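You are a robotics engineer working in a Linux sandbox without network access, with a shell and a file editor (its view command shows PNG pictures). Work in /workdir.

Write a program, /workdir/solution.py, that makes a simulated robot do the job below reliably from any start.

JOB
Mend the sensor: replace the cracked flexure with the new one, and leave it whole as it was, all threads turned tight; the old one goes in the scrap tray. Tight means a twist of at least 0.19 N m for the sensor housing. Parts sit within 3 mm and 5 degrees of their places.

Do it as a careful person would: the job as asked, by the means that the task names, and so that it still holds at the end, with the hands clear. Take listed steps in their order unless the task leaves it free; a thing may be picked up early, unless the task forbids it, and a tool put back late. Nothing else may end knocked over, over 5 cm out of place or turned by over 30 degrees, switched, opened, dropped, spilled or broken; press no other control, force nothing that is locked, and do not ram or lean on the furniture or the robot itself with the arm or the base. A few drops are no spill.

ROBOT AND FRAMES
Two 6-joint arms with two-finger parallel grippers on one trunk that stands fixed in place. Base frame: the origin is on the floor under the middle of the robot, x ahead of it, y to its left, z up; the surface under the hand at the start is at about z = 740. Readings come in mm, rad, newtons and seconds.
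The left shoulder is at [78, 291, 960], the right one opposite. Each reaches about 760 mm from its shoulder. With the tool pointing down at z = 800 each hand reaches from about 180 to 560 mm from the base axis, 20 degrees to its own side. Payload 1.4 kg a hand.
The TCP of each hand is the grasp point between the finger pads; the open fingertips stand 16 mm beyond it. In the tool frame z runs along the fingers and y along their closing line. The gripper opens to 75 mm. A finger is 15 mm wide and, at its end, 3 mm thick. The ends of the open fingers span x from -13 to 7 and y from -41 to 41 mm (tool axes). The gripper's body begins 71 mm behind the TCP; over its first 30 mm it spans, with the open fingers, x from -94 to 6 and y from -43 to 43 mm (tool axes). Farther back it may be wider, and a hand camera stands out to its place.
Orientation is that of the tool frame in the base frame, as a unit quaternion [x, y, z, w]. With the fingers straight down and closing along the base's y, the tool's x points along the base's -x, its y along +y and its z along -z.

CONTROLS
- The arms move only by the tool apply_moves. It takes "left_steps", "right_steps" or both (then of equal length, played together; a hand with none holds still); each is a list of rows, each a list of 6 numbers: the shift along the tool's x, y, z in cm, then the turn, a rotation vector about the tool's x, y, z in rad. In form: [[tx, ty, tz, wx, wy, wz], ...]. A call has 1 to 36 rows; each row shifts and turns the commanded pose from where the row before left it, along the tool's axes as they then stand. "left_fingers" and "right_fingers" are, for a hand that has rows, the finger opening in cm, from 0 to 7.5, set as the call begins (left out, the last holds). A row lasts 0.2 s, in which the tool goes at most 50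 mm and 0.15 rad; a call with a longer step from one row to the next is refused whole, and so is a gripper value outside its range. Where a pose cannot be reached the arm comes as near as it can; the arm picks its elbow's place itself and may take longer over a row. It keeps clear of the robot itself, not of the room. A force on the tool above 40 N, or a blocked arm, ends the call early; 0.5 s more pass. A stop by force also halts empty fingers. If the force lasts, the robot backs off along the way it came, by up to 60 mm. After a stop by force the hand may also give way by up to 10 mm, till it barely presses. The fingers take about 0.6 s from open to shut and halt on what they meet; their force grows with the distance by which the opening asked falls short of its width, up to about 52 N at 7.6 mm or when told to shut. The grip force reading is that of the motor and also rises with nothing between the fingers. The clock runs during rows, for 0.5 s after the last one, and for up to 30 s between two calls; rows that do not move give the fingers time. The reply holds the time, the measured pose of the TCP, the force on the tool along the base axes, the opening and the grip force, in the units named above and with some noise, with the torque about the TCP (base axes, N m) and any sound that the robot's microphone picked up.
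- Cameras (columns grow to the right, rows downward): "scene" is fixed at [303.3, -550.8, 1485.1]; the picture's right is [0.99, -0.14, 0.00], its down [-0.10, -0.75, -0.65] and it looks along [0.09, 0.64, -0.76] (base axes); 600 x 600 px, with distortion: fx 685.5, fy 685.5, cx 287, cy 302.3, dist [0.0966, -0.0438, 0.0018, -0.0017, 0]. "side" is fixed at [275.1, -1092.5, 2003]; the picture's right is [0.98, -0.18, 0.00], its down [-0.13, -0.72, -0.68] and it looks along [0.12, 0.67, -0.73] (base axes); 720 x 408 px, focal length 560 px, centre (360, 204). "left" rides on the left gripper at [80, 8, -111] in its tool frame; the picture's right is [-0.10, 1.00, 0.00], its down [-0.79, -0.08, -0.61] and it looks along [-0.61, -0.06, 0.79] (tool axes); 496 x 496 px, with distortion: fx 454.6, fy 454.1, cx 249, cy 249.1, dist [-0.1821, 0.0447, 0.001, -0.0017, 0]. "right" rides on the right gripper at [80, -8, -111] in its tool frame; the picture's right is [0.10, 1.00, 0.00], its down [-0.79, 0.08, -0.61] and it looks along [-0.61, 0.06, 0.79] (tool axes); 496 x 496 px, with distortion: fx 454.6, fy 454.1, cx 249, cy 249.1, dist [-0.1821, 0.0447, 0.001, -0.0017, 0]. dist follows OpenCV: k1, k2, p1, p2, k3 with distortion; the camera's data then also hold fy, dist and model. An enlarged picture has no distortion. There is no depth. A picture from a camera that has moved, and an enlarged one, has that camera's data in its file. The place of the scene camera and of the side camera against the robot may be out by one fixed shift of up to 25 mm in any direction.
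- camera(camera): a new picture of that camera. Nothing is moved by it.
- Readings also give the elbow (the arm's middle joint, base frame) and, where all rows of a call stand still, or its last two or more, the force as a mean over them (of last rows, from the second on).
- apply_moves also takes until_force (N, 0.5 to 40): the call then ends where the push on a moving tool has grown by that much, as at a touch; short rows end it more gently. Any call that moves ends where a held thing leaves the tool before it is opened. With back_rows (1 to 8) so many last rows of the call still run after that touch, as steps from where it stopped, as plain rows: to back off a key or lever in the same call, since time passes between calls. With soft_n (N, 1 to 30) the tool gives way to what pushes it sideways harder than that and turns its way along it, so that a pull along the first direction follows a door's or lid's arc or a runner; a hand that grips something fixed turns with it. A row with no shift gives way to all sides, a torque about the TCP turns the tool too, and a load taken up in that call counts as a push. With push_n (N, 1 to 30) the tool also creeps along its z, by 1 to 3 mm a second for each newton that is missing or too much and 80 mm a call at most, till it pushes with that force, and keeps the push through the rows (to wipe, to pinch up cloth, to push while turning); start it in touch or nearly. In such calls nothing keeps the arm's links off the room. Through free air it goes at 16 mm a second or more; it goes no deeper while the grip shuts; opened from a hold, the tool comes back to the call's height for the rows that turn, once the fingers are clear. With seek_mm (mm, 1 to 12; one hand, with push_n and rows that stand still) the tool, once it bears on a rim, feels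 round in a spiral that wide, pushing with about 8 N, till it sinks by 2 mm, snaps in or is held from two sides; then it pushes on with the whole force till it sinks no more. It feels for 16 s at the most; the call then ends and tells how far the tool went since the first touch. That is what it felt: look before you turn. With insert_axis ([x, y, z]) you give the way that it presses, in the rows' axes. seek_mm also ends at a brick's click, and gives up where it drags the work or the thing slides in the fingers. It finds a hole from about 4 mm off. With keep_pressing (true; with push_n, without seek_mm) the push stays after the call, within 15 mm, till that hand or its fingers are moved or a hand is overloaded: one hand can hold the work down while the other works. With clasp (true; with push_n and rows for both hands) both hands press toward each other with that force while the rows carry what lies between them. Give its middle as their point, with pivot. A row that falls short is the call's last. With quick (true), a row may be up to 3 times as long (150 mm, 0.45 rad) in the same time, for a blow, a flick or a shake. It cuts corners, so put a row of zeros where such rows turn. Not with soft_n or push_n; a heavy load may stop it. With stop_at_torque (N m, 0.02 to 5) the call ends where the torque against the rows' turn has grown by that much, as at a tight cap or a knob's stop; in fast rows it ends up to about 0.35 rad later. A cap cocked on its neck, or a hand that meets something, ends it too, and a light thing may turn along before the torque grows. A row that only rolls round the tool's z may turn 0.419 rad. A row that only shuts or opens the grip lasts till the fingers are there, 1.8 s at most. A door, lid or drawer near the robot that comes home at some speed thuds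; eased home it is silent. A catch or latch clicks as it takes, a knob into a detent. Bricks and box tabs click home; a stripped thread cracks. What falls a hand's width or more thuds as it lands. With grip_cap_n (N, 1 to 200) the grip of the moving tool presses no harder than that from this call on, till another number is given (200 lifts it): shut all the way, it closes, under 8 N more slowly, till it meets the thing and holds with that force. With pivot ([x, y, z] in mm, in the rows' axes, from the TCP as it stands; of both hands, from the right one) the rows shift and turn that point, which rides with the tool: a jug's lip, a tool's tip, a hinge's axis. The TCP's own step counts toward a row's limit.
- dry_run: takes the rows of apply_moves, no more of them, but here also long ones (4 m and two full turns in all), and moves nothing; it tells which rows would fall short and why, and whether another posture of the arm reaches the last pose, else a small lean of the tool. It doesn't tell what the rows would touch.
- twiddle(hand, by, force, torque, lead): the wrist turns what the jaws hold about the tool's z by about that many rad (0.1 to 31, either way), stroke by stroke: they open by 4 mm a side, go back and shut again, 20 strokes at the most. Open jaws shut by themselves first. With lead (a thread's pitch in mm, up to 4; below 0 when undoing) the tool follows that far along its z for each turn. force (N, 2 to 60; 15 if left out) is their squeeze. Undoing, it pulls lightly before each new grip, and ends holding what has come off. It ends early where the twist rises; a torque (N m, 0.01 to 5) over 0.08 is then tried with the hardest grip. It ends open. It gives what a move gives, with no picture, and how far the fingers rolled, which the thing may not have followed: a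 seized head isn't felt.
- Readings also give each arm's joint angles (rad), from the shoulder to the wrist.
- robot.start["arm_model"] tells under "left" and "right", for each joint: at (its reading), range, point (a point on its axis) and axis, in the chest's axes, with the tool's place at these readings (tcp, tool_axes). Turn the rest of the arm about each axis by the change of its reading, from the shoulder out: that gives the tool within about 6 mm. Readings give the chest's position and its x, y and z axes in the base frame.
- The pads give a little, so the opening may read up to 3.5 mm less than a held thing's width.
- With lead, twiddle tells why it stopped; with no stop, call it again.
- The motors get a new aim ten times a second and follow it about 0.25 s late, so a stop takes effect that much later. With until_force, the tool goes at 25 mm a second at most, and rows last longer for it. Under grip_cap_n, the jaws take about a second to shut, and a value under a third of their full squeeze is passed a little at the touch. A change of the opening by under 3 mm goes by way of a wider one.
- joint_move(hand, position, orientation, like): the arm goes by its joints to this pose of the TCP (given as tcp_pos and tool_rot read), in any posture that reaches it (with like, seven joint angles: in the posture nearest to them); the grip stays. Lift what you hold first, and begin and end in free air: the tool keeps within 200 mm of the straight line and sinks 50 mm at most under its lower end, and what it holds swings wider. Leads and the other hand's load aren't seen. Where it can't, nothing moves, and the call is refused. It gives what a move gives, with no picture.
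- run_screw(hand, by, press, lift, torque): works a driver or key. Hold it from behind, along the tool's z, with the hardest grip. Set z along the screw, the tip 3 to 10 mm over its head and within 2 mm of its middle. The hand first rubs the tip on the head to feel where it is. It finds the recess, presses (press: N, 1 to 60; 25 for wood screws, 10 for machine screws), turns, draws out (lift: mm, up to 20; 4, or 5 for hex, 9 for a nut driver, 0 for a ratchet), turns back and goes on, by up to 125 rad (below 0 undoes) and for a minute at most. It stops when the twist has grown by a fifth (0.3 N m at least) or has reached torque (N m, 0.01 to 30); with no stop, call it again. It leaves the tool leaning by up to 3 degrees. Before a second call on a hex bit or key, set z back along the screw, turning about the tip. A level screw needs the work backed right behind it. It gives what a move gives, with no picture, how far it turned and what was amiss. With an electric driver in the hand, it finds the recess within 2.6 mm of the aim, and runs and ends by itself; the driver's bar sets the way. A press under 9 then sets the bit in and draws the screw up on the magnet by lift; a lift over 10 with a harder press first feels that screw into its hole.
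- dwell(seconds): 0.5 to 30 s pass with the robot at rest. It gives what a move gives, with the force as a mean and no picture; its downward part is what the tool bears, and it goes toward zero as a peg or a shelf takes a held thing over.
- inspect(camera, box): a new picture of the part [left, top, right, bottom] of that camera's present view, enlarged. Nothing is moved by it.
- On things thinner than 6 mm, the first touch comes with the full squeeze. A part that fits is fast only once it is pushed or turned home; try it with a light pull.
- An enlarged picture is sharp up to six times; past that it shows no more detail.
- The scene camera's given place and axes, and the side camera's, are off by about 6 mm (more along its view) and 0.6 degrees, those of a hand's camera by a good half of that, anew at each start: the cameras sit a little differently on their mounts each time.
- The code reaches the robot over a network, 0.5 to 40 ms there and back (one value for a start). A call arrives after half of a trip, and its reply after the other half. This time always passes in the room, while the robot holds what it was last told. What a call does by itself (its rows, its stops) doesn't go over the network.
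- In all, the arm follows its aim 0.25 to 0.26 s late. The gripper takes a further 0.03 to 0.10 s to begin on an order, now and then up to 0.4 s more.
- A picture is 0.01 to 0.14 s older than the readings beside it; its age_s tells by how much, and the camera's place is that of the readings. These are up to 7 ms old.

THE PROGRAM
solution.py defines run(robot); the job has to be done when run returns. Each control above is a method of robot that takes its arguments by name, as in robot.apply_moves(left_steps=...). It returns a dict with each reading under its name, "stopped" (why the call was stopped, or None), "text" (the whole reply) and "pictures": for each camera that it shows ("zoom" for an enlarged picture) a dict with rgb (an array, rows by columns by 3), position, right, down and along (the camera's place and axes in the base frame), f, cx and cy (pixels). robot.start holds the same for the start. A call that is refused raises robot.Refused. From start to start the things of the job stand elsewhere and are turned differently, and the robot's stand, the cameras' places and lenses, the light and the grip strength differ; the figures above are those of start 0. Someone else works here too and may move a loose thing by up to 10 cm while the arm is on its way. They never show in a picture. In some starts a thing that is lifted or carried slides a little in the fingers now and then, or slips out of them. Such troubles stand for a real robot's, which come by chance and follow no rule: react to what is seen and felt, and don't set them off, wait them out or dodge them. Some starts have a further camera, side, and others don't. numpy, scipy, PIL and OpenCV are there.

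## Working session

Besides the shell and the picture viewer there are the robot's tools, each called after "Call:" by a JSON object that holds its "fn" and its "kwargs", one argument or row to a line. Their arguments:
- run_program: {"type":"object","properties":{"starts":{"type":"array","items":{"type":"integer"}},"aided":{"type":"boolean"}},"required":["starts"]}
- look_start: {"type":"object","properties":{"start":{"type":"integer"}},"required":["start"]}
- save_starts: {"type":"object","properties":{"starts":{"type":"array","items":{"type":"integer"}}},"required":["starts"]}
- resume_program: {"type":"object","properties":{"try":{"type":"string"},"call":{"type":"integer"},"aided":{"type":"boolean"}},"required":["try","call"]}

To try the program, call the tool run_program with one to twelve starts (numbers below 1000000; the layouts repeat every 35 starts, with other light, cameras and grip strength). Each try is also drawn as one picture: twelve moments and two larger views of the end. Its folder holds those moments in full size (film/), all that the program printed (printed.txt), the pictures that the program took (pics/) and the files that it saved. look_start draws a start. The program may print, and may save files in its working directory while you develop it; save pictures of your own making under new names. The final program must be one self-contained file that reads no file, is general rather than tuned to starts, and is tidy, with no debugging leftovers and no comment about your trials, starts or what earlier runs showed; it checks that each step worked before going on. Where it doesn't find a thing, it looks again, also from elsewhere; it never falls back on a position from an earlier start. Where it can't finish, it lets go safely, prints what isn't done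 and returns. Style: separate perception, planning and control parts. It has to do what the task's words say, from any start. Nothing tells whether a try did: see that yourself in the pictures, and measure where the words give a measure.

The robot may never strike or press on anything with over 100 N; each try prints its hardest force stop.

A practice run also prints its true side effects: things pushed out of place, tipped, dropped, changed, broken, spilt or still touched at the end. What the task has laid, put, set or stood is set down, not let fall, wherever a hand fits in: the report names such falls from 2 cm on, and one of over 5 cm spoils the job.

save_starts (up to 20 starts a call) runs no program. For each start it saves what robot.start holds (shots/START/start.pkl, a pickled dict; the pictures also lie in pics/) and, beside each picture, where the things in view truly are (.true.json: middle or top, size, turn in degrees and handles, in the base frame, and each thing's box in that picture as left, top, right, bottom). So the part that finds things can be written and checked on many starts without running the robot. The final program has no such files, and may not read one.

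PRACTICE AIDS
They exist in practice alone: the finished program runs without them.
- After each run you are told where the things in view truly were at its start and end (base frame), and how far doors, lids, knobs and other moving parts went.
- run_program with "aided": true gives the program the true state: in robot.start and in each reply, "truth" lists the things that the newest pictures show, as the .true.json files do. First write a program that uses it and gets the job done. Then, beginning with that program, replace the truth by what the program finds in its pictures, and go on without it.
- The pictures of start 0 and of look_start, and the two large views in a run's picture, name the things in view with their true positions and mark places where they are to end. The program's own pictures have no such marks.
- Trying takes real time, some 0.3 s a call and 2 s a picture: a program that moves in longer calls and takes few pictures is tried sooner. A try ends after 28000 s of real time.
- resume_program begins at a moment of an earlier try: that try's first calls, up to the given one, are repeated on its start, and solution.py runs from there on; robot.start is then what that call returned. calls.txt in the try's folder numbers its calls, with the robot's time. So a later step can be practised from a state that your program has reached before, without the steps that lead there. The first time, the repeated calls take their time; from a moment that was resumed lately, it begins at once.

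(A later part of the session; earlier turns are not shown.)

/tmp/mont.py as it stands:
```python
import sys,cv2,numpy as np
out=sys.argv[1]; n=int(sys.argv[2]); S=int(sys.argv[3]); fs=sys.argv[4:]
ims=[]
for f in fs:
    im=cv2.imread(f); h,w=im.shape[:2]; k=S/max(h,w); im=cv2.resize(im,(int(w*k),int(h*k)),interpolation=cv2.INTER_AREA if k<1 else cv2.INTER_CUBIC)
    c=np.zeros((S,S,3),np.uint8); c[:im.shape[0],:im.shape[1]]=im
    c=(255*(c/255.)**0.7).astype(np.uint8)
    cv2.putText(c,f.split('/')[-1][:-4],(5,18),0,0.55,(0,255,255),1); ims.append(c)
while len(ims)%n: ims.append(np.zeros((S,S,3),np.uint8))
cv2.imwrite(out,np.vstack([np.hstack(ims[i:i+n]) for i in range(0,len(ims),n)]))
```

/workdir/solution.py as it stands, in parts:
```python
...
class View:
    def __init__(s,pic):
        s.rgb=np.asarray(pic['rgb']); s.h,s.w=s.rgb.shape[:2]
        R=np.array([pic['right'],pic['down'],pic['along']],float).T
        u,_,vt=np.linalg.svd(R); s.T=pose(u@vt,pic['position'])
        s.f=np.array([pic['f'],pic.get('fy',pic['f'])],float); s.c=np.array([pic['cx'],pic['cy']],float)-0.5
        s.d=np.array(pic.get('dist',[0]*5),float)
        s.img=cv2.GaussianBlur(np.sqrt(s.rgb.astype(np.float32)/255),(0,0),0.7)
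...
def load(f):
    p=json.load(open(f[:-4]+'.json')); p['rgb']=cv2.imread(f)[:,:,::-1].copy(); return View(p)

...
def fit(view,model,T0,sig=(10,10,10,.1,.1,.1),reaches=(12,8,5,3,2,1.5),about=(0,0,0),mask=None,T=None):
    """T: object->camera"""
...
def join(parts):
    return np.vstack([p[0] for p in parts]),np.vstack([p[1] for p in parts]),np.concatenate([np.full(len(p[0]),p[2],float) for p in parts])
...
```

```bash
mkdir -p /workdir/src; cd /workdir/src; cat > a_geometry.py <<'EOF'
"""Mend the force sensor: take it apart, swap the flexure, put it together again.

Lengths are in mm, angles in rad, poses are 4 x 4 matrices. The work frame is the
robot's base frame, pinned to the sensor's base plate as the hand cameras see it.
"""
import itertools

import cv2
import numpy as np
from scipy.spatial.transform import Rotation

# ======================================================================== geometry

UP = np.array([0.0, 0.0, 1.0])


def rot(w):
    """Rotation matrix of a rotation vector."""
    return cv2.Rodrigues(np.asarray(w, float))[0]


def rotvec(R):
    return Rotation.from_matrix(R).as_rotvec()


def pose(p=(0, 0, 0), R=np.eye(3)):
    T = np.eye(4)
    T[:3, :3], T[:3, 3] = R, p
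    return T


def upright(p, yaw=0.0):
    return pose(p, rot(yaw * UP))


def inv(T):
    return pose(-T[:3, :3].T @ T[:3, 3], T[:3, :3].T)


def apply(T, points):
    return np.asarray(points, float) @ T[:3, :3].T + T[:3, 3]


def unit(v):
    return v / np.maximum(np.linalg.norm(v, axis=-1, keepdims=True), 1e-12)


def norm(v):
    return float(np.linalg.norm(v))


def wrap(angle, period=2 * np.pi):
    return (angle + period / 2) % period - period / 2


def yaw_of(T):
    return np.arctan2(-T[0, 1], T[1, 1])


def lean_of(T):
    return np.arccos(np.clip(T[2, 2], -1, 1))


def raised(T, dz):
    return pose(dz * UP) @ T


def at_height(T, z):
    return raised(T, z - T[2, 3])


def turned(T, centre, angle):
    """T, turned about the vertical through centre."""
    return upright(centre, angle) @ pose(-np.asarray(centre)) @ T


def offset(A, B):
    """Shift and turn that lead from pose A to pose B, in the work frame's axes."""
    return np.r_[B[:3, 3] - A[:3, 3], rotvec(B[:3, :3] @ A[:3, :3].T)]


def displaced(T, d):
    return pose(T[:3, 3] + d[:3], rot(d[3:]) @ T[:3, :3])


def tool_pose(p, yaw, pitch=0.0):
    """Fingers down, closing line level; pitch leans the fingertips away from the camera."""
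    return pose(p, rot(yaw * UP) @ rot([0, -pitch, 0]) @ np.diag([-1.0, 1.0, -1.0]))


def slab(start, way, low, high):
    way = np.where(np.abs(way) < 1e-9, 1e-9, way)
    a, b = (low - start) / way, (high - start) / way
    return np.minimum(a, b), np.maximum(a, b)


class Box:
    """A flat block with rounded edges."""

    def __init__(self, low, high, bevel=0.0):
        self.low, self.high, self.bevel = np.array(low, float), np.array(high, float), bevel

    def entry(self, eye, ways, grow=0.0):
        """Where each ray eye + t * way enters the solid (inf if it misses)."""
        a, b = slab(eye, ways, self.low - grow, self.high + grow)
        return np.where(a.max(1) < b.min(1), a.max(1), np.inf)

    def outline(self, eye, step=2.5):
        """Points and outward normals of the outline as seen from eye."""
        low, high, points, normals = self.low + self.bevel, self.high - self.bevel, [], []
        for k, sign in itertools.product((0, 1), (-1, 1)):
            along = np.arange(self.low[1 - k] + 2, self.high[1 - k] - 1.99, step)
            P = np.zeros((len(along), 3))
            P[:, 1 - k], P[:, k] = along, high[k] if sign > 0 else low[k]
            P[:, 2] = low[2] if (eye[k] - P[0, k]) * sign > 0 else high[2]
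            N = unit(np.cross(np.eye(3)[1 - k], P - eye))
            N *= np.sign(N[:, k] * sign)[:, None]
            points.append(P + self.bevel * N)
            normals.append(N)
        return np.vstack(points), np.vstack(normals)


class Cylinder:
    """An upright cylinder."""

    def __init__(self, radius, low, high, xy=(0, 0)):
        self.radius, self.low, self.high, self.xy = radius, low, high, np.array(xy, float)

    def entry(self, eye, ways, grow=0.0):
        o = eye[:2] - self.xy
        A, B = np.maximum((ways[:, :2] ** 2).sum(1), 1e-12), ways[:, :2] @ o
        D = B * B - A * (o @ o - (self.radius + grow) ** 2)
        root = np.sqrt(np.maximum(D, 0))
        a, b = slab(eye[2], ways[:, 2], self.low - grow, self.high + grow)
        a, b = np.maximum(a, (-B - root) / A), np.minimum(b, (root - B) / A)
        return np.where((D > 0) & (a < b), a, np.inf)

    def rim(self, eye, z, count=None):
        """Points and outward normals of the circle at height z, and which of them face the eye."""
        count = count or int(np.clip(self.radius * 3, 20, 90))
        a = (np.arange(count) + 0.5) * 2 * np.pi / count
        out = np.c_[np.cos(a), np.sin(a), 0 * a]
        P = out * self.radius + [*self.xy, z]
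        N = unit(np.cross(np.cross(UP, out), P - eye))
        N *= np.sign((N * out).sum(1))[:, None]
        return P, N, ((eye - P) * out).sum(1) > 0

    def sides(self, eye, step=2.0):
        """Points and outward normals of the two straight outlines."""
        o = eye[:2] - self.xy
        z = np.arange(self.low + 1, self.high - 0.99, step) if norm(o) > 1.05 * self.radius else np.zeros(0)
        spread = np.arccos(min(1.0, self.radius / max(norm(o), 1e-9)))
        a = np.repeat(np.arctan2(o[1], o[0]) + np.array([-spread, spread]), len(z))
        N = np.c_[np.cos(a), np.sin(a), 0 * a]
        return N * self.radius + np.c_[np.tile(self.xy, (len(a), 1)), np.tile(z, 2)], N


def in_sight(points, eye, solids, grow=0.0, reach=0.997):
    """Which points no solid hides; with reach=inf, which have none behind them either."""
    free = np.ones(len(points), bool)
    for solid in solids:
        free &= solid.entry(eye, points - eye, grow) >= reach
    return free


class Chain:
    """Kinematics of one arm."""

    def __init__(self, start, side):
        model = start["arm_model"][side]
        chest = pose(start["chest position"], np.array(start["chest axes"]).T)
        self.used = [k for k, axis in enumerate(model["axis"]) if norm(axis) > 0.5]
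        self.at, self.limits = np.array(model["at"])[self.used], np.array(model["range"])[self.used]
        self.points = apply(chest, np.array(model["point"])[self.used])
        self.axes = unit(np.array(model["axis"])[self.used] @ chest[:3, :3].T)
        self.tool = chest @ pose(model["tcp"], Rotation.from_matrix(np.array(model["tool_axes"]).T).as_matrix())

    def forward(self, q):
        """Tool axes, tool place and Jacobian for each row of joint angles."""
        R, shift, axes, points = np.tile(np.eye(3), (len(q), 1, 1)), np.zeros((len(q), 3)), [], []
        for k in range(6):
            axes.append(R @ self.axes[k])
            points.append(R @ self.points[k] + shift)
            R = R @ Rotation.from_rotvec((q[:, k] - self.at[k])[:, None] * self.axes[k]).as_matrix()
            shift = points[-1] - R @ self.points[k]
        p, axes, points = R @ self.tool[:3, 3] + shift, np.stack(axes, 1), np.stack(points, 1)
        jacobian = np.concatenate([np.cross(axes, p[:, None] - points), axes], 2).transpose(0, 2, 1)
        return R @ self.tool[:3, :3], p, jacobian

    def inverse(self, poses):
        """Joint angles for each pose, and how far they miss it."""
        T = np.asarray(poses).reshape(-1, 4, 4)
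        way = T[:, :3, 3] - self.points[0]
        bearing, hand = np.arctan2(way[:, 1], way[:, 0]), self.axes[0, 2]
        q = np.tile([0, 0.7, 1.3, 1.1, 1.57, 0], (len(T), 1))
        q[:, 0], q[:, 5] = hand * bearing, hand * wrap(bearing - np.arctan2(-T[:, 0, 1], T[:, 1, 1]))
        weight = np.array([1, 1, 1, 200, 200, 200.0])
        for _ in range(14):
            R, p, J = self.forward(q)
            turn = Rotation.from_matrix(T[:, :3, :3] @ R.transpose(0, 2, 1)).as_rotvec()
            miss, J = np.c_[T[:, :3, 3] - p, turn] * weight, J * weight[:, None]
            Jt = J.transpose(0, 2, 1)
            step = np.linalg.solve(Jt @ J + 30 * np.eye(6), Jt @ miss[..., None])[..., 0]
            q += step / np.maximum(1, np.abs(step).max(1, keepdims=True) / 0.4)
            q[:, 2] = np.maximum(q[:, 2], 0.3)
        return q, np.linalg.norm(miss, axis=1)

    def margin(self, poses):
        """Distance of the nearest joint from its limit, or of the elbow from straight; < 0 out of reach."""
        q, miss = self.inverse(poses)
        low = np.where(np.arange(6) == 2, 0.45, self.limits[:, 0])
        return np.where(miss < 1, np.minimum(q - low, self.limits[:, 1] - q).min(1), -1 - miss / 100)
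EOF
cat > b_vision.py <<'EOF'


# ====================================================================== perception

TABLE = 740.0
TIP = 16.0


class View:
    """A picture with its lens. All points here are in the camera's own frame."""

    def __init__(self, picture):
        self.rgb = np.asarray(picture["rgb"])
        self.size = np.array(self.rgb.shape[1::-1])
        axes = np.array([picture["right"], picture["down"], picture["along"]], float).T
        self.given = pose(picture["position"], Rotation.from_matrix(axes).as_matrix())
        self.focal = np.array([picture["f"], picture.get("fy", picture["f"])], float)
        self.centre = np.array([picture["cx"], picture["cy"]], float) - 0.5
        self.dist = np.array(picture.get("dist", [0] * 5), float)
        self.image = cv2.GaussianBlur(np.sqrt(self.rgb.astype(np.float32) / 255), (0, 0), 0.7)
        self.place = self.given
        self.blocked = np.zeros(self.rgb.shape[:2], np.uint8)

    def pixels(self, Q):
        depth = np.maximum(Q[..., 2], 1e-3)
        x, y = Q[..., 0] / depth, Q[..., 1] / depth
        r = np.minimum(x * x + y * y, 1.2)
        k1, k2, p1, p2, k3 = self.dist
        gain = 1 + r * (k1 + r * (k2 + r * k3))
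        bent = [x * gain + 2 * p1 * x * y + p2 * (r + 2 * x * x), y * gain + p1 * (r + 2 * y * y) + 2 * p2 * x * y]
        return np.stack(bent, -1) * self.focal + self.centre

    def project(self, points):
        """Pixels of points in the work frame."""
        return self.pixels(apply(inv(self.place), points))

    def on_level(self, uv, z):
        """Work-frame points at height z that the pixels show."""
        K = np.array([[self.focal[0], 0, self.centre[0]], [0, self.focal[1], self.centre[1]], [0, 0, 1]])
        flat = cv2.undistortPointsIter(np.asarray(uv, float).reshape(-1, 1, 2), K, self.dist, None, None, (3, 30, 1e-9))
        ways = np.c_[flat.reshape(-1, 2), np.ones(len(flat))] @ self.place[:3, :3].T
        return self.place[:3, 3] + ways * ((z - self.place[2, 3]) / ways[:, 2])[:, None]

    def shows(self, uv):
        """Which pixels lie in the picture and are not blocked."""
        inside = (uv > 3).all(-1) & (uv < self.size - 4).all(-1)
        ij = np.clip(np.round(uv), 0, self.size - 1).astype(int)
        return inside & (self.blocked[ij[..., 1], ij[..., 0]] == 0)

    def block(self, Q):
        """Rule out the part of the picture that a convex body with the corners Q covers."""
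        corners = np.clip(self.pixels(Q), -1e4, 1e4).astype(np.int32)
        cv2.fillConvexPoly(self.blocked, cv2.convexHull(corners), 1)

    def sample(self, uv, image=None):
        uv = uv.astype(np.float32)
        return cv2.remap(self.image if image is None else image, uv[..., 0], uv[..., 1], cv2.INTER_LINEAR,
                         borderMode=cv2.BORDER_REPLICATE)

    def edge_near(self, uv, normals, polarity, reach):
        """Distance along each normal to the best edge, and that edge's contrast."""
        count = int(np.ceil(reach * 2)) + 3
        steps = np.arange(-count, count + 1) * 0.5
        grid, along = uv[:, None] + steps[None, :, None] * normals[:, None], normals[:, None, ::-1] * [-1, 1]
        profile = sum(self.sample(grid + a * along) for a in (-1.5, 0, 1.5)) / 3
        slope, steps = profile[:, 2:] - profile[:, :-2], steps[1:-1]
        size = np.where(slope.sum(2) * polarity[:, None] < 0, 0, np.linalg.norm(slope, axis=2) / np.sqrt(3))
        peak = np.zeros(size.shape, bool)
        peak[:, 1:-1] = (size[:, 1:-1] >= size[:, :-2]) & (size[:, 1:-1] > size[:, 2:])
        best = np.argmax(peak * size * np.exp(-(steps / reach) ** 2), 1).clip(1, len(steps) - 2)
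        rows = np.arange(len(best))
        a, b, c = size[rows, best - 1], size[rows, best], size[rows, best + 1]
        return steps[best] + np.clip(0.25 * (a - c) / np.minimum(a - 2 * b + c, -1e-9), -0.5, 0.5), b * peak[rows, best]


class Fit:
    """Pose of a model in the camera's frame, found by drawing its edges onto the picture's.

    A model maps the eye, in the model's frame, to edge points, their outward normals and their
    polarity (1: brighter outside, -1: darker outside, 0: either). The guess holds with the
    standard deviations spread (three shifts, three turns about the point pivot).
    """

    def __init__(self, view, model, guess, spread, reaches, pivot=(0, 0, 0), start=None, slack=0.8):
        self.T, self.share, self.count, self.cov = (guess if start is None else start), 0.0, 0, np.diag(np.square(spread))
        pivot, prior = np.array(pivot, float), np.diag(1 / np.square(spread))
        for reach in reaches:
            P, uv, normals, polarity = self.edges(view, model)
            if len(P) < 8:
                return
            shift, contrast = view.edge_near(uv, normals, polarity, reach)
            found, trust = uv + shift[:, None] * normals, np.clip((contrast - 0.004) / 0.016, 0, 1)
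            for scale in np.maximum(reach * np.array([0.5, 0.4, 0.3]), 0.6 * slack):
                Q = apply(self.T, P)
                uv = view.pixels(Q)
                miss = ((found - uv) * normals).sum(1)
                G = ((view.pixels(Q + 0.01 * self.T[:3, :3].T[:, None]) - uv) * normals).sum(2).T / 0.01
                J, weight = np.c_[G, np.cross(P - pivot, G)], trust / (1 + (miss / scale) ** 2) ** 2 / scale ** 2
                drift = inv(guess) @ self.T
                H = J.T @ (J * weight[:, None]) + prior
                pull = prior @ np.r_[apply(drift, pivot) - pivot, rotvec(drift[:3, :3])]
                step = np.linalg.solve(H, J.T @ (weight * miss) - pull)
                self.T = self.T @ pose(step[:3] + pivot, rot(step[3:])) @ pose(-pivot)
        miss = ((found - view.pixels(apply(self.T, P))) * normals).sum(1)
        self.good = (np.abs(miss) < slack) & (trust > 0.2)
        self.share, self.count, self.cov, self.points = self.good.mean(), int(self.good.sum()), np.linalg.inv(H), P
        self.miss = miss  #D

    def edges(self, view, model):
        P, N, polarity = model(inv(self.T)[:3, 3])
        Q, M = apply(self.T, P), N @ self.T[:3, :3].T
        uv = view.pixels(Q)
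        normals = unit(view.pixels(Q + 0.1 * unit(np.cross(M, Q))) - uv)[:, ::-1] * [1, -1]
        normals *= np.sign(((view.pixels(Q + 0.1 * M) - uv) * normals).sum(1))[:, None]
        seen = view.shows(uv) & (Q[:, 2] > 10)
        return P[seen], uv[seen], normals[seen], polarity[seen]


def edge_set(*groups):
    """Join groups of (points, normals, polarity[, which of them count])."""
    parts = [(P[keep[0]], N[keep[0]], sign) if keep else (P, N, sign) for P, N, sign, *keep in groups]
    return (np.vstack([p[0] for p in parts]), np.vstack([p[1] for p in parts]),
            np.concatenate([np.full(len(p[0]), float(p[2])) for p in parts]))


# ---- the gripper, in the tool frame

FINGER_EDGES = [((3.9, 0, 16), (-3.5, 0, 16), 5, (0, -1, 0)), ((-6.2, 0, 14.8), (-20.9, 0, -2.4), 16, (0, -1, 0)),
                ((6, 3.27, 12.9), (6, 7.3, -9.2), 12, (0, 1, 0)), ((5.6, 0.8, 16.2), (5.8, 1.8, 16.4), 3, (0, 0, 1))]
FINGER_HULLS = [[(7, -0.5, 17.5), (-6, -0.5, 17.5), (7, 3.6, 17.5), (7, 9, -13), (7, -0.5, -13), (-31, -0.5, -13)],
                [(7, 8.5, -11), (7, -0.5, -11), (-29, -0.5, -11), (7, 33, -62), (7, -0.5, -62), (-72, -0.5, -62)]]
PALM = [(x, y, z) for x in (-90, 8) for y in (-50, 50) for z in (-62, -70)]


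def on_finger(points, gap, side):
    return (np.asarray(points, float) + [0, gap / 2, 0]) * [1, side, 1]


def finger_model(gap):
    def model(eye):
        groups = []
        for side, (a, b, count, out) in itertools.product((-1, 1), FINGER_EDGES):
            P = on_finger(np.linspace(a, b, count), gap, side)
            N = unit(np.cross(P[-1] - P[0], P - eye))
            groups.append((P, N * np.sign(N @ (np.array(out) * [1, side, 1]))[:, None], 1))
        return edge_set(*groups)
    return model


def find_mount(view, given, gap):
    """Where the hand camera really sits on the tool, from the outline of the open fingers."""
    spread, shifts = (4, 4, 4, 0.003, 0.003, 0.003), itertools.product((-5, 0, 5), (-4, 0, 4), (-4, 4))
    fits = [Fit(view, finger_model(gap), inv(given), spread, (8, 5, 3, 2, 1.5), given[:3, 3], inv(given) @ pose(shift))
            for shift in shifts]
    return max(fits, key=lambda fit: fit.count)


def block_gripper(view, mount, gap):
    for side, hull in itertools.product((-1, 1), FINGER_HULLS):
        view.block(apply(inv(mount), on_finger(hull, gap, side)))
    view.block(apply(inv(mount), PALM))


# ---- the sensor's base; its frame lies on the table, y through the two tabs

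PLATE = [Box((-50, -50, 0), (50, 50, 11.8), 0.9), Box((-11.85, 45, 0), (11.85, 72.65, 3.7), 0.6),
         Box((-11.85, -72.65, 0), (11.85, -45, 3.7), 0.6)]


def plate_model(closed):
    def model(eye):
        tower = [Cylinder(29, 12, 82.3), Cylinder(9, 82, 98), Cylinder(4, 98, 127)] if closed else [Cylinder(29, 12, 82)]
        groups = []
        for box in PLATE:
            P, N = box.outline(eye)
            groups.append((P, N, 1, in_sight(P, eye, [b for b in PLATE if b is not box] + tower, 1.5, np.inf)))
        if closed:
            P, N, _ = Cylinder(28.85, 24, 82.3).rim(eye, 82.3)
            groups.append((P, N, 0, in_sight(P, eye, tower[1:], 1)))
        return edge_set(*groups)
    return model
EOF
cat > c_control.py <<'EOF'


# ========================================================================= control

class Hand:
    """One arm. Poses are the true ones: the motors' readings, corrected by what the camera has shown."""

    BIAS = np.array([0.03] * 6 + [1.0] * 3 + [0.004] * 3 + [15.0] * 3 + [0.02, 0.02, 0.04])
    PLAY = np.array([0.8] * 3 + [0.004] * 3)

    def __init__(self, robot, side):
        self.robot, self.side, self.chain = robot, side, Chain(robot.start, side)
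        self.bias, self.doubt = np.zeros(18), np.diag(self.BIAS ** 2)
        self.take(robot.start)
        self.aim = self.reading
        self.mount = inv(self.reading) @ View(robot.start["pictures"][side]).given

    def take(self, reply):
        def value(name):
            return np.array(reply[f"{self.side}_{name}"], float)
        self.reading = pose(value("tcp_pos"), Rotation.from_quat(value("tool_rot")).as_matrix())
        self.joints, self.force, self.torque = value("joint angles")[self.chain.used], value("force"), value("torque")
        self.gap, self.stopped, self.text = float(value("finger_gap")), reply.get("stopped"), reply.get("text", "")
        self.squeeze = float(value("grasp_force"))

    def terms(self, joints):
        """How offsets of the joints, of the tool and of the arm's foot displace the tool."""
        R, p, J = (a[0] for a in self.chain.forward(joints[None]))
        foot = np.eye(6)
        foot[:3, 3:] = np.cross(np.eye(3), p - [400, 0, 800]).T
        return np.c_[J, np.kron(np.eye(2), R), foot]

    @property
    def pose(self):
        return displaced(self.reading, self.terms(self.joints) @ self.bias)

    def as_read(self, T):
        """The reading at which the tool is truly at T."""
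        return displaced(T, -self.terms(self.chain.inverse(T)[0][0]) @ self.bias)

    def learn(self, T):
        """Take in that the tool is now truly at T."""
        A = self.terms(self.joints)
        gain = self.doubt @ A.T @ np.linalg.inv(A @ self.doubt @ A.T + np.diag(self.PLAY ** 2))
        self.bias = self.bias + gain @ offset(self.pose, T)
        self.doubt = self.doubt - gain @ A @ self.doubt

    def look(self):
        view = View(self.robot.camera(camera=self.side)["pictures"][self.side])
        view.place = self.pose @ self.mount
        block_gripper(view, self.mount, self.gap)
        return view

    def call(self, control, **arguments):
        self.take(getattr(self.robot, control)(**arguments))
        trace(self, control, arguments)  #D

    def play(self, aims, gap=None, **options):
        """Send the aims (poses as read), one row each."""
        rows, last = [], self.aim
        for aim in aims:
            step = inv(last) @ aim
            rows.append([float(v) for v in np.r_[step[:3, 3] / 10, rotvec(step[:3, :3])]])
            last = aim
        if gap is not None:
            options[f"{self.side}_fingers"] = float(np.clip(gap, 0, 75)) / 10
        for first in range(0, len(rows), 36):
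            self.call("apply_moves", **{f"{self.side}_steps": rows[first:first + 36]}, **options)
            if self.stopped:
                self.aim = self.reading
                return
        self.aim = last

    def line(self, aim, pace=30.0, rest=0, start=None):
        """Aims along the straight way to aim, pace mm a row."""
        start = self.aim if start is None else start
        way = offset(start, aim)
        count = int(max(1, np.ceil(norm(way[:3]) / pace), np.ceil(norm(way[3:]) / 0.12)))
        return [displaced(start, way * k / count) for k in range(1, count + 1)] + [aim] * rest

    def go(self, T, pace=30.0, rest=0, **options):
        self.play(self.line(self.as_read(T), pace, rest), **options)

    def nudge(self, d, pace=10.0, rest=0, **options):
        self.play(self.line(displaced(self.aim, np.r_[d, np.zeros(6 - len(d))]), pace, rest), **options)

    def grip(self, gap, rows=1, **options):
        self.play([self.aim] * rows, gap, **options)
EOF
cat > z_debug.py <<'EOF'


import pickle, os
np.set_printoptions(precision=2, suppress=True, linewidth=200)
LOG = []; CALLS = [0]; PICS = [0]; CLOCK = [0]
def note(*a):
    LOG.append(' '.join(f'{x:.2f}' if isinstance(x, (float, np.floating)) else str(x) for x in a))
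    with open('log.txt', 'a') as f: f.write(f'[{CALLS[0]} {CLOCK[0]:.0f}s] ' + LOG[-1] + '\n')
def trace(h, control, arguments):
    extra = [l for l in h.text.split('\n') if not l.startswith(('time_s', 'left_', 'right_', 'chest', 'left joints', 'right joints', 'truth'))]
    o = {k: (len(v) if k.endswith('steps') else v) for k, v in arguments.items()}
    with open('trace.txt', 'a') as f:
        f.write(f"[{CALLS[0]} {CLOCK[0]:.0f}s] {h.side[0]} {control if control != 'apply_moves' else ''} {' '.join(f'{k}={v}' for k, v in o.items())} p={h.pose[:3,3].round(1)} yaw={np.degrees(yaw_of(h.pose)):.0f} F={h.force} T={h.torque} gap={h.gap} sq={h.squeeze} {h.stopped or ''} {' | '.join(extra)}\n")
class Counted:
    def __init__(s, robot): s._r = robot; s.start = robot.start; s.Refused = robot.Refused; s.truth = {}
    def __getattr__(s, n):
        def f(**k):
            r = getattr(s._r, n)(**k); CALLS[0] += 1; CLOCK[0] = r.get('time_s', CLOCK[0])
            for t in r.get('truth', []):
                if 'centre' in t: s.truth[t['name']] = t
            return r
        return f
def show(view, tag, *fits):
    PICS[0] += 1; os.makedirs('dbg', exist_ok=True)
    im = cv2.resize((255 * (view.rgb[:, :, ::-1] / 255.) ** 0.7).astype(np.uint8), None, fx=1.5, fy=1.5, interpolation=cv2.INTER_CUBIC)
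    for f in fits:
        if f is None or not hasattr(f, 'points'): continue
        for (u, v), g in zip(view.pixels(apply(f.T, f.points)), f.good):
            cv2.circle(im, (int(((u + .5) * 1.5 - .5) * 16), int(((v + .5) * 1.5 - .5) * 16)), 13, (0, 255, 0) if g else (0, 0, 255), -1, cv2.LINE_AA, 4)
    cv2.imwrite(f'dbg/{CALLS[0]:04d}_{tag}.jpg', im, [1, 88])
def keep(view, tag, **more):
    os.makedirs('views', exist_ok=True); d = dict(view.__dict__); d.pop('image')
    pickle.dump((d, more), open(f'views/{CALLS[0]:04d}_{tag}.pkl', 'wb'))
def kept(path):
    d, more = pickle.load(open(path, 'rb')); v = View.__new__(View); v.__dict__.update(d)
    v.image = cv2.GaussianBlur(np.sqrt(v.rgb.astype(np.float32) / 255), (0, 0), 0.7); return v, more
class _P(pickle.Pickler):
    def persistent_id(s, o):
        if isinstance(o, Counted): return 'robot'
        if isinstance(o, type) and globals().get(o.__name__) is o and o.__module__ == Counted.__module__: return o.__name__
def checkpoint(state, tag):
    with open(f'state_{tag}.pkl', 'wb') as f: _P(f).dump((CALLS[0], state))
    note('CHECKPOINT', tag, CALLS[0])
def restore(robot, path):
    class U(pickle.Unpickler):
        def persistent_load(s, k): return robot if k == 'robot' else globals()[k]
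    CALLS[0], state = U(open(path, 'rb')).load(); return state
EOF
cd ..; cat > dev/e4.py <<'EOF'
def sight(h,B,closed,tag,wide=False):
    v=h.look(); g=inv(v.place)@B
    fs=[Fit(v,plate_model(closed),g,(10,10,10,.05,.05,.05),(20,12,8,5,3,2,1.5) if wide else (6,4,3,2,1.5),(0,0,40),g@pose(d)) for d in ([(0,0,0),(12,0,0),(-12,0,0),(0,12,0),(0,-12,0)] if wide else [(0,0,0)])]
    f=max(fs,key=lambda f:f.count); T=B@inv(f.T)@inv(h.mount); note(tag,'plate',f.share,f.count,offset(h.pose,T)*[1,1,1,57,57,57]); show(v,tag,f); v.place=B@inv(f.T); keep(v,tag,mount=h.mount,gap=h.gap,B=B)
    if f.share>.6: h.learn(T)
    return T
def zoom(h,P,half,tag):
    v=View(h.robot.start['pictures'][h.side]) if not hasattr(h,'lens') else h.lens; h.lens=v
    u=v.pixels(apply(inv(h.pose@h.mount),P)); u=np.clip(u,half,496-half)
    z=View(h.robot.inspect(camera=h.side,box=[int(u[0]-half),int(u[1]-half),int(u[0]+half),int(u[1]+half)])['pictures']['zoom']); z.place=h.pose@h.mount; show(z,tag); keep(z,tag,mount=h.mount)
def servo(h,B,T,closed,n=2):
    for i in range(n):
        d=offset(sight(h,B,closed,'servo'),T); note('servo',d*[1,1,1,57,57,57]); h.nudge(d,rest=1)
def run(robot):
    robot=Counted(robot); S=np.array([375,40,740.]); B=pose(S)
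    L=Hand(robot,'left'); R=Hand(robot,'right')
    R.go(tool_pose([280,-280,970],0)); L.go(tool_pose([240,220,950],0))
    for h in(L,R):
        v=h.look(); v.blocked[:]=0; f=find_mount(v,h.mount,h.gap); h.mount=inv(f.T); note(h.side,f.share,h.mount[:3,3])
    L.lens=View(robot.start['pictures']['left']); R.lens=View(robot.start['pictures']['right'])
    L.go(tool_pose(S+[-40,10,190],0)); sight(L,B,True,'a',True)
    L.go(tool_pose(S+[0,0,160],-1.2)); sight(L,B,True,'b')
    L.go(tool_pose(S+[0,0,160],-0.5)); sight(L,B,True,'b')
    for d in ([3,0,0],[0,0,-4],[-1,1,0]):
        L.nudge(np.array(d,float))
        for i in range(4): note('lag',offset(L.aim,L.reading)[:3]); L.call('dwell',seconds=0.5)
    T=tool_pose(S+[0,0,102],-0.5); L.go(raised(T,20),gap=30,rest=2); L.go(T,10); servo(L,B,T,True,1)
    zoom(L,S+[0,0,95],70,'z')
    checkpoint((L,R),'a')
    L.call('twiddle',hand='left',by=-20,force=20,lead=-1.0); L.aim=L.reading
    sight(L,B,True,'after'); zoom(L,S+[0,0,95],70,'z')
    checkpoint((L,R),'b')
EOF
cat > b.sh <<'EOF'
#!/bin/bash
cat src/a_*.py src/b_*.py src/c_*.py src/z_debug.py "$@" > solution.py
EOF
chmod +x b.sh; ./b.sh dev/e4.py
```

```text
(no output)
```

Call:
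{"fn": "run_program", "kwargs": {
  "starts": [0],
  "aided": true
}}

```text
start 0: the program ran to its end; ended at 58 s after 33 calls; force stops 0; side effects: sensor stylus is still touched; picture: runs/006_start0/film.png
truly, at the start (base frame, mm): new flexure middle [312.0, -195.0, 746.0], turned 34.0 degrees; stylus middle [375.0, 40.0, 821.0], turned -90.0 degrees; sensor housing middle [375.0, 40.0, 793.0], turned -90.0 degrees; scrap tray top [381.0, 227.0, 744.0], turned -113.0 degrees; green spares board middle [335.0, -125.0, 758.0], turned -90.0 degrees; scrap tray middle [381.0, 227.0, 752.0], turned -113.0 degrees; pattern projector middle [210.0, -275.0, 771.0], turned -90.0 degrees; diffuser ring middle [292.0, -282.0, 751.0], turned -90.0 degrees; ring light middle [380.0, -282.0, 752.0], turned -90.0 degrees; marker ball middle [200.0, -340.0, 761.0], turned -90.0 degrees; grey projector board middle [340.0, -320.0, 748.0], turned -90.0 degrees; knurled nut middle [255.0, -365.0, 754.0], turned -90.0 degrees; spacer middle [310.0, -365.0, 761.0], turned -90.0 degrees; camera middle [465.0, -282.0, 766.0], turned -90.0 degrees; lens cap middle [385.0, -362.0, 752.0], turned -90.0 degrees; long lens middle [465.0, -360.0, 774.0], turned -90.0 degrees
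truly, at the end (base frame, mm): new flexure middle [312.0, -195.0, 746.0], turned 34.0 degrees; stylus middle [376.0, 40.0, 822.0], turned 3.0 degrees; sensor housing middle [375.0, 40.0, 793.0], turned -90.0 degrees; scrap tray top [381.0, 227.0, 744.0], turned -113.0 degrees; green spares board middle [335.0, -125.0, 758.0], turned -90.0 degrees; scrap tray middle [381.0, 227.0, 752.0], turned -113.0 degrees; pattern projector middle [210.0, -275.0, 771.0], turned -90.0 degrees; diffuser ring middle [292.0, -282.0, 751.0], turned -90.0 degrees; spacer middle [310.0, -365.0, 761.0], turned -90.0 degrees; marker ball middle [200.0, -340.0, 761.0], turned -90.0 degrees; knurled nut middle [255.0, -365.0, 754.0], turned -90.0 degrees; grey projector board middle [340.0, -320.0, 748.0], turned -90.0 degrees; ring light middle [380.0, -282.0, 752.0], turned -90.0 degrees; lens cap middle [385.0, -362.0, 752.0], turned -90.0 degrees; camera middle [465.0, -282.0, 766.0], turned -90.0 degrees; long lens middle [465.0, -360.0, 774.0], turned -90.0 degrees
```

```bash
cd /workdir; d=$(ls -dt runs/* | head -1); ls $d; cat $d/log.txt; tail -3 $d/trace.txt; ls $d/dbg
```

```text
calls.txt
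dbg
film
film.png
log.txt
pics
printed.txt
solution.py
state_a.pkl
state_b.pkl
trace.txt
views
[3 3s] left 0.85 [  81.31    9.53 -109.31]
[4 3s] right 0.94 [  77.09   -6.9  -106.51]
[6 6s] a plate 0.96 218 [ 0.02  3.18  2.76 -0.52  1.34 -1.9 ]
[8 9s] b plate 0.62 102 [-1.37 -0.31 -2.35  0.58 -1.29  0.04]
[10 11s] b plate 0.97 183 [ 0.95  0.59  0.7   0.23  0.84 -0.33]
[11 11s] lag [-0.66 -0.2   0.13]
[12 12s] lag [-0.16 -0.4   0.53]
[13 14s] lag [-0.16 -0.5   0.53]
[14 15s] lag [-0.16 -0.5   0.53]
[16 16s] lag [-0.86 -0.1   0.33]
[17 17s] lag [-0.76 -0.1   0.33]
[18 18s] lag [-0.76 -0.1   0.33]
[19 19s] lag [-0.76 -0.2   0.33]
[21 21s] lag [-1.46  0.3  -1.77]
[22 22s] lag [-1.56  0.4  -1.67]
[23 23s] lag [-1.56  0.4  -1.57]
[24 24s] lag [-1.56  0.4  -1.57]
[28 28s] servo plate 0.59 103 [-1.03 -0.93 -0.22  0.8  -1.43  0.09]
[28 28s] servo [ 1.55  0.57 -0.07 -0.61  1.38  0.33]
[30 29s] CHECKPOINT a 30
[32 58s] after plate 0.78 118 [-1.01  0.15 -0.83 -1.46  0.37  0.05]
[33 58s] CHECKPOINT b 33
[27 28s] l  left_steps=2 p=[374.5  40.4 842.3] yaw=-29 F=[0.7 0.2 1.7] T=[ 0.01  0.04 -0.05] gap=30.1 sq=0.1  
[29 29s] l  left_steps=2 p=[377.   40.7 841.7] yaw=-28 F=[ 0.6 -0.6  0.5] T=[ 0.04 -0.02  0.  ] gap=30.1 sq=0.1  
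[31 58s] l twiddle hand=left by=-20 force=20 lead=-1.0 p=[378.   45.3 841.1] yaw=82 F=[ 3.6 -2.4  1.1] T=[ 0.08 -0.01 -0.04] gap=17.0 sq=18.7 the arm has no room for the strokes fingers rolled: -1.623 | strokes: 5 | stopped: the arm has no room for the strokes
0006_a.jpg
0008_b.jpg
0010_b.jpg
0028_servo.jpg
0030_z.jpg
0032_after.jpg
0033_z.jpg
```

```bash
cd /workdir; d=runs/006_start0; sed -i 's/c=(255\*(c\/255.)\*\*0.7)/c=(255*(c\/255.)**(1 if f.endswith("jpg") else 0.7))/' /tmp/mont.py; cp /tmp/mont.py dev/; python3 dev/mont.py /tmp/m.png 3 600 $d/dbg/00{08,10,28,30,32,33}*.jpg
```

```text
(no output)
```

View /tmp/m.png

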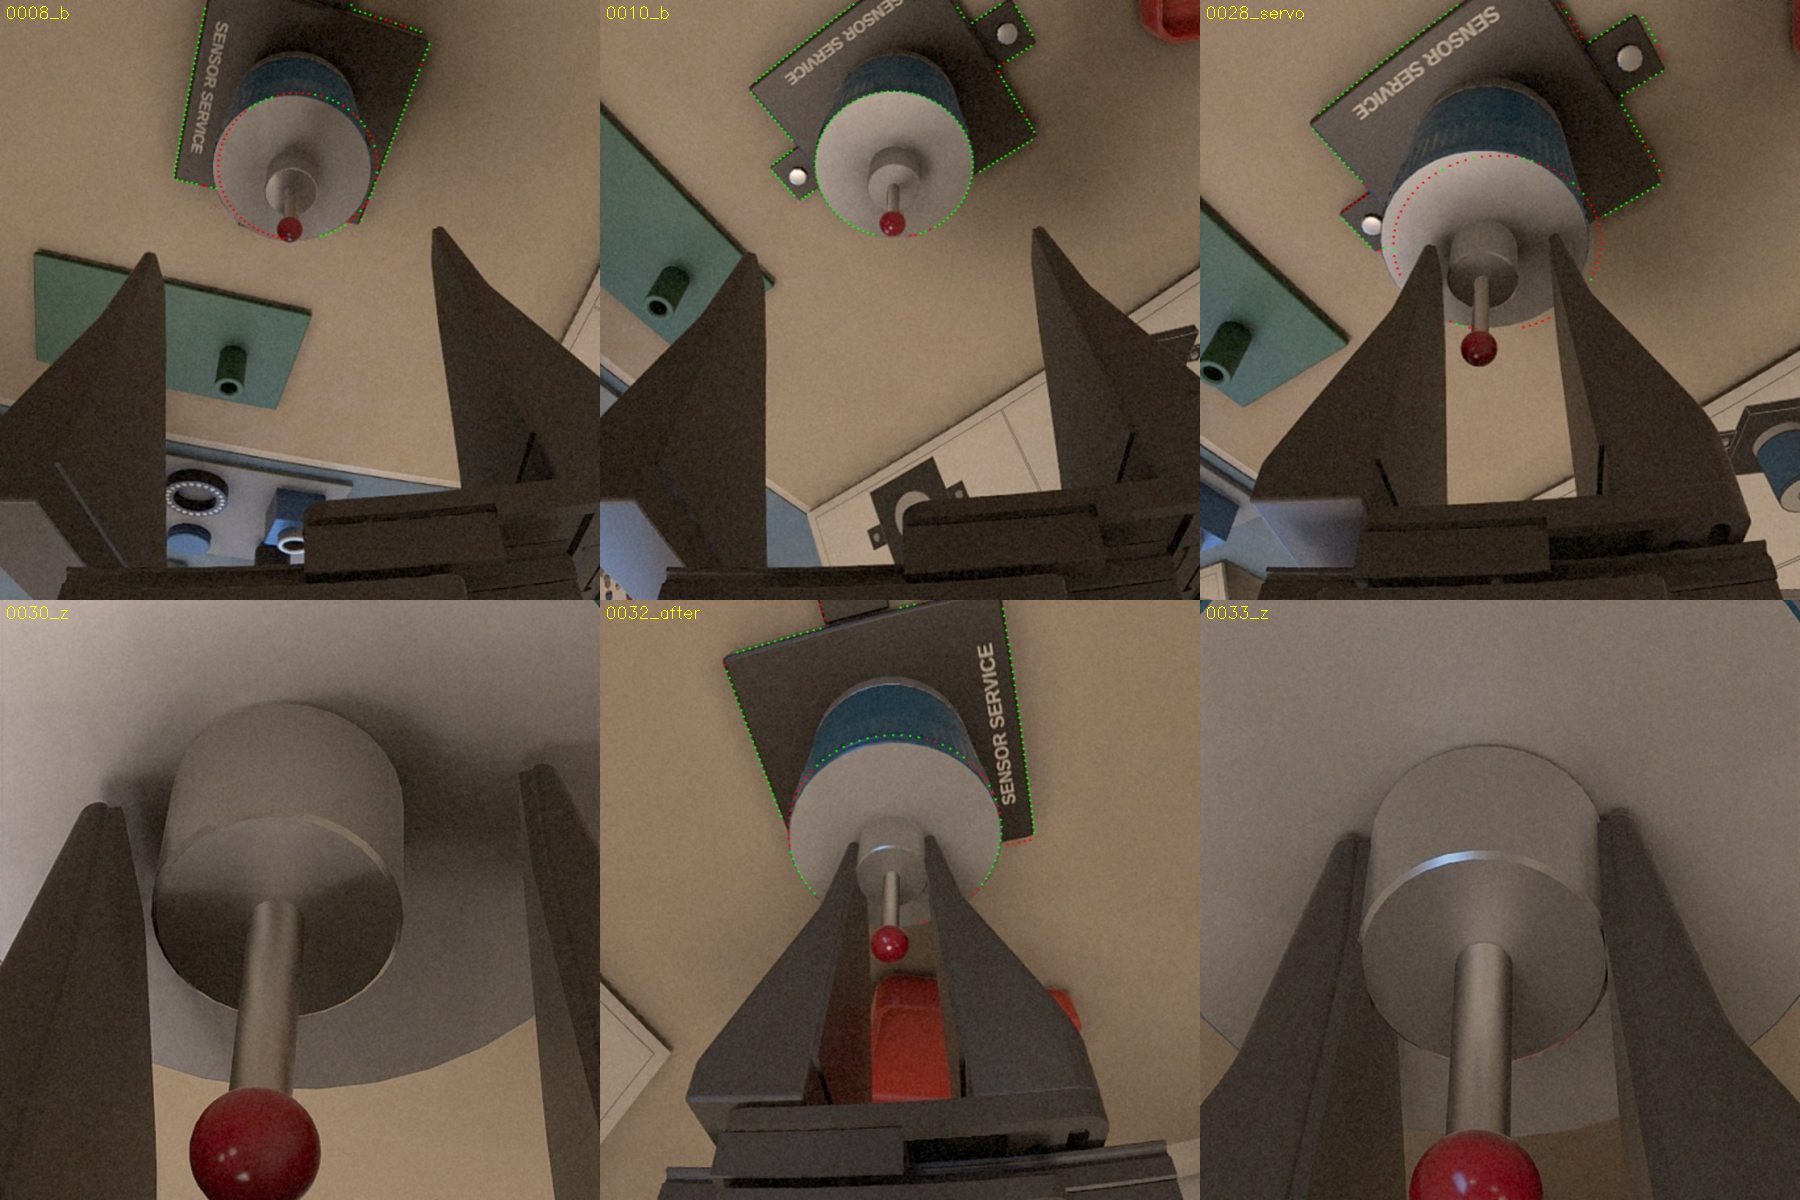

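```bash
cd /workdir; python3 - <<'EOF'
s=open('src/b_vision.py').read()
s=s.replace("""The guess holds with the
    standard deviations spread (three shifts, three turns about the point pivot).""","""The guess holds with the
    covariance doubt (three shifts, three turns about the point pivot).""")
s=s.replace("def __init__(self, view, model, guess, spread, reaches, pivot=(0, 0, 0), start=None, slack=0.8):","def __init__(self, view, model, guess, doubt, reaches, pivot=(0, 0, 0), start=None, slack=0.8):")
s=s.replace("0.0, 0, np.diag(np.square(spread))","0.0, 0, doubt").replace("np.diag(1 / np.square(spread))","np.linalg.inv(doubt)")
s=s.replace('''def edge_set(''','''def spread(*deviations):
    return np.diag(np.square(deviations))


def best_fit(view, model, guess, doubt, pivot=(0, 0, 0), tries=10, enough=0.9, slack=0.8):
    """Fit from the guess and from poses scattered round it, until one explains the picture well."""
    rng, best, pivot = np.random.default_rng(0), None, np.array(pivot, float)
    for k in range(tries):
        d = rng.multivariate_normal(np.zeros(6), doubt) * (0 if k < 2 else 0.6)
        start = guess @ pose(d[:3] + pivot, rot(d[3:])) @ pose(-pivot)
        reaches = np.array((5, 3, 2, 1.5) if k == 0 else (16, 12, 8, 5, 3, 2, 1.5)) * slack / 0.8
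        fit = Fit(view, model, guess, doubt, reaches, pivot, start, slack)
        if best is None or fit.count * fit.share > best.count * best.share:
            best = fit
        if best.share > enough and k > 0:
            break
    return best


def edge_set(''')
s=s.replace("spread, shifts = (4, 4, 4, 0.003, 0.003, 0.003),","doubt, shifts = spread(4, 4, 4, 0.003, 0.003, 0.003),").replace("inv(given), spread,","inv(given), doubt,")
open('src/b_vision.py','w').write(s)
s=open('src/c_control.py').read()
s=s.replace('''    def learn(self, T):
        """Take in that the tool is now truly at T."""
        A = self.terms(self.joints)
        gain = self.doubt @ A.T @ np.linalg.inv(A @ self.doubt @ A.T + np.diag(self.PLAY ** 2))''','''    def pose_doubt(self):
        A = self.terms(self.joints)
        return A @ self.doubt @ A.T + np.diag(self.PLAY ** 2)

    def learn(self, T, noise):
        """Take in that the tool is now truly at T, give or take the covariance noise."""
        A = self.terms(self.joints)
        gain = self.doubt @ A.T @ np.linalg.inv(self.pose_doubt() + noise)''')
open('src/c_control.py','w').write(s)
EOF
cat > dev/ex.py <<'EOF'
D=np.array([1,1,1,57.3,57.3,57.3])
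def sight(h,B,closed,tag,hide=None):
    v=h.look(); g=inv(v.place)@B; K=np.kron(np.eye(2),B[:3,:3])
    f=best_fit(v,plate_model(closed),g,K.T@h.pose_doubt()@K*4,apply(inv(B),h.pose[:3,3]))
    T=B@inv(f.T)@inv(h.mount); note(tag,'plate',f.share,f.count,offset(h.pose,T)*D,np.sqrt(np.diag(f.cov))*D); show(v,tag,f); v.place=B@inv(f.T); keep(v,tag,mount=h.mount,gap=h.gap,B=B)
    if f.share>.7: h.learn(T,K@f.cov@K.T*9)
    return T
def zoom(h,P,half,tag):
    v=View(h.robot.camera(camera=h.side)['pictures'][h.side]) if not hasattr(h,'lens') else h.lens; h.lens=v
    u=v.pixels(apply(inv(h.pose@h.mount),P)); u=np.clip(u,half,496-half)
    z=View(h.robot.inspect(camera=h.side,box=[int(u[0]-half),int(u[1]-half),int(u[0]+half),int(u[1]+half)])['pictures']['zoom']); z.place=h.pose@h.mount; show(z,tag); keep(z,tag,mount=h.mount)
def szoom(robot,P,half,tag,cam='scene'):
    v=View(pickle.load(open(f'/workdir/shots/{START}/start.pkl','rb'))['pictures'][cam]); u=v.project(np.array(P,float))
    z=View(robot.inspect(camera=cam,box=[int(u[0]-half),int(u[1]-half),int(u[0]+half),int(u[1]+half)])['pictures']['zoom']); show(z,tag); keep(z,tag)
def servo(h,B,T,closed,n=2):
    for i in range(n):
        d=offset(sight(h,B,closed,'servo'),T); note('servo',d*D); h.nudge(d,rest=1)
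def tr(robot,*names):
    note('TRUTH',*[(n,t['centre'],t['yaw'],t['tilt']) for n,t in robot.truth.items() if any(k in n for k in names)])
def arc(h,T,S,ang,dz=0,**o):
    n=int(np.ceil(abs(ang)/0.14)); Ts=[raised(turned(T,S,ang*k/n),dz*k/n) for k in range(1,n+1)]
    h.play([h.as_read(t) for t in Ts],**o); return Ts[-1]
START=0
EOF
cat > dev/e5.py <<'EOF'
def run(robot):
    robot=Counted(robot); S=np.array([375,40,740.]); B=pose(S)
    L,R=restore(robot,'/workdir/runs/006_start0/state_a.pkl'); L.take(robot.start)
    L.doubt+=np.diag(L.BIAS**2)*.05
    sight(L,B,True,'s')
    T=tool_pose(S+[0,0,101],-0.5); L.go(T); 
    T=arc(L,T,S,-1.1); sight(L,B,True,'s'); T=arc(L,T,S,2.2); sight(L,B,True,'s'); T=arc(L,T,S,-2.2); sight(L,B,True,'s')
    for k in range(4):
        L.go(T); L.grip(0,2,grip_cap_n=25); T=arc(L,T,S,2.2,.35); sight(L,B,True,'s'); tr(robot,'stylus')
        L.nudge([0,0,5.],pace=2,rest=2); sight(L,B,True,'pull'); tr(robot,'stylus')
        if robot.truth['stylus']['centre'][2]>824.5: break
        L.go(T); L.grip(28,2); T=arc(L,T,S,-2.2)
    checkpoint((L,R),'b')
EOF
./b.sh dev/ex.py dev/e5.py
```

```text
(no output)
```

Call:
{"fn": "resume_program", "kwargs": {
  "try": "006_start0",
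  "call": 30,
  "aided": true
}}

```text
start 0: the program ran to its end; ended at 49 s after 14 calls; force stops 0; side effects: sensor stylus is still touched; picture: runs/007_start0/film.png
truly, at the start (base frame, mm): new flexure middle [312.0, -195.0, 746.0], turned 34.0 degrees; stylus middle [375.0, 40.0, 821.0], turned -90.0 degrees; sensor housing middle [375.0, 40.0, 793.0], turned -90.0 degrees; scrap tray top [381.0, 227.0, 744.0], turned -113.0 degrees; green spares board middle [335.0, -125.0, 758.0], turned -90.0 degrees; scrap tray middle [381.0, 227.0, 752.0], turned -113.0 degrees; pattern projector middle [210.0, -275.0, 771.0], turned -90.0 degrees; diffuser ring middle [292.0, -282.0, 751.0], turned -90.0 degrees; ring light middle [380.0, -282.0, 752.0], turned -90.0 degrees; marker ball middle [200.0, -340.0, 761.0], turned -90.0 degrees; grey projector board middle [340.0, -320.0, 748.0], turned -90.0 degrees; knurled nut middle [255.0, -365.0, 754.0], turned -90.0 degrees; spacer middle [310.0, -365.0, 761.0], turned -90.0 degrees; camera middle [465.0, -282.0, 766.0], turned -90.0 degrees; lens cap middle [385.0, -362.0, 752.0], turned -90.0 degrees; long lens middle [465.0, -360.0, 774.0], turned -90.0 degrees
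truly, at the end (base frame, mm): new flexure middle [312.0, -195.0, 746.0], turned 34.0 degrees; stylus middle [375.0, 40.0, 825.0], turned 36.0 degrees; sensor housing middle [375.0, 40.0, 793.0], turned -90.0 degrees; scrap tray top [381.0, 227.0, 744.0], turned -113.0 degrees; green spares board middle [335.0, -125.0, 758.0], turned -90.0 degrees; scrap tray middle [381.0, 227.0, 752.0], turned -113.0 degrees; pattern projector middle [210.0, -275.0, 771.0], turned -90.0 degrees; diffuser ring middle [292.0, -282.0, 751.0], turned -90.0 degrees; spacer middle [310.0, -365.0, 761.0], turned -90.0 degrees; marker ball middle [200.0, -340.0, 761.0], turned -90.0 degrees; knurled nut middle [255.0, -365.0, 754.0], turned -90.0 degrees; grey projector board middle [340.0, -320.0, 748.0], turned -90.0 degrees; ring light middle [380.0, -282.0, 752.0], turned -90.0 degrees; lens cap middle [385.0, -362.0, 752.0], turned -90.0 degrees; camera middle [465.0, -282.0, 766.0], turned -90.0 degrees; long lens middle [465.0, -360.0, 774.0], turned -90.0 degrees
```

```bash
cd /workdir; d=$(ls -dt runs/* | head -1); echo $d; cat $d/log.txt; cat $d/trace.txt | cut -c1-170
```

```text
runs/007_start0
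[31 0s] s plate 0.97 167 [ 1.4   0.88  0.49 -0.12  0.37 -0.1 ] [0.05 0.05 0.09 0.03 0.03 0.04]
[34 32s] s plate 0.89 148 [ 3.34  2.19 -0.49  1.14  0.57  0.22] [0.05 0.07 0.12 0.05 0.04 0.05]
[36 36s] s plate 0.86 147 [-1.7   1.45  0.73  0.09  0.21  0.55] [0.05 0.05 0.11 0.03 0.04 0.05]
[38 40s] s plate 0.90 147 [ 1.37  0.45 -0.87  0.52  0.15  0.07] [0.05 0.07 0.12 0.04 0.04 0.05]
[42 47s] s plate 0.85 151 [-2.71 -1.96  0.9  -0.14  0.27  0.08] [0.06 0.05 0.11 0.03 0.04 0.05]
[42 47s] TRUTH ('stylus', [375.0, 40.0, 822.0], 36.0, 1)
[44 49s] pull plate 0.88 158 [-0.94 -0.98  0.07 -0.09  0.14  0.14] [0.06 0.05 0.11 0.04 0.04 0.05]
[44 49s] TRUTH ('stylus', [375.0, 40.0, 825.0], 36.0, 0)
[44 49s] CHECKPOINT b 44
[32 30s] l  left_steps=1 p=[375.8  40.8 840.5] yaw=-29 F=[ 6.3 -3.2  3.1] T=[ 0.   -0.02 -0.02] gap=30.4 sq=0.1  
[33 32s] l  left_steps=8 p=[375.3  44.9 841.2] yaw=-91 F=[ 5.7 -4.   2.1] T=[-0.03  0.04  0.05] gap=30.1 sq=0.3  
[35 36s] l  left_steps=16 p=[378.8  39.4 840.2] yaw=34 F=[ 6.  -3.4  3.4] T=[ 0.08  0.03 -0.09] gap=30.1 sq=0.0  
[37 40s] l  left_steps=16 p=[374.9  44.6 841.2] yaw=-91 F=[ 5.4 -3.7  2.1] T=[0.02 0.   0.07] gap=30.1 sq=0.0  
[39 41s] l  left_steps=1 p=[375.2  44.4 840.7] yaw=-91 F=[ 3.6 -2.3  1.9] T=[ 0.08 -0.02  0.02] gap=30.1 sq=0.1  
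[40 43s] l  left_steps=2 grip_cap_n=25 left_fingers=0.0 p=[374.9  43.  840.6] yaw=-91 F=[-3.1  3.2 -0.3] T=[ 0.08 -0.08  0.05] gap=17.0 sq=24.0  
[41 47s] l  left_steps=16 p=[374.5  39.6 840.9] yaw=34 F=[-5.2  2.3  0.7] T=[-0.02  0.   -0.05] gap=17.0 sq=23.7  
[43 49s] l  left_steps=5 p=[373.   38.4 844.4] yaw=34 F=[ 0.5 -0.4 -2.2] T=[ 0.   -0.01 -0.06] gap=17.0 sq=24.4  
```

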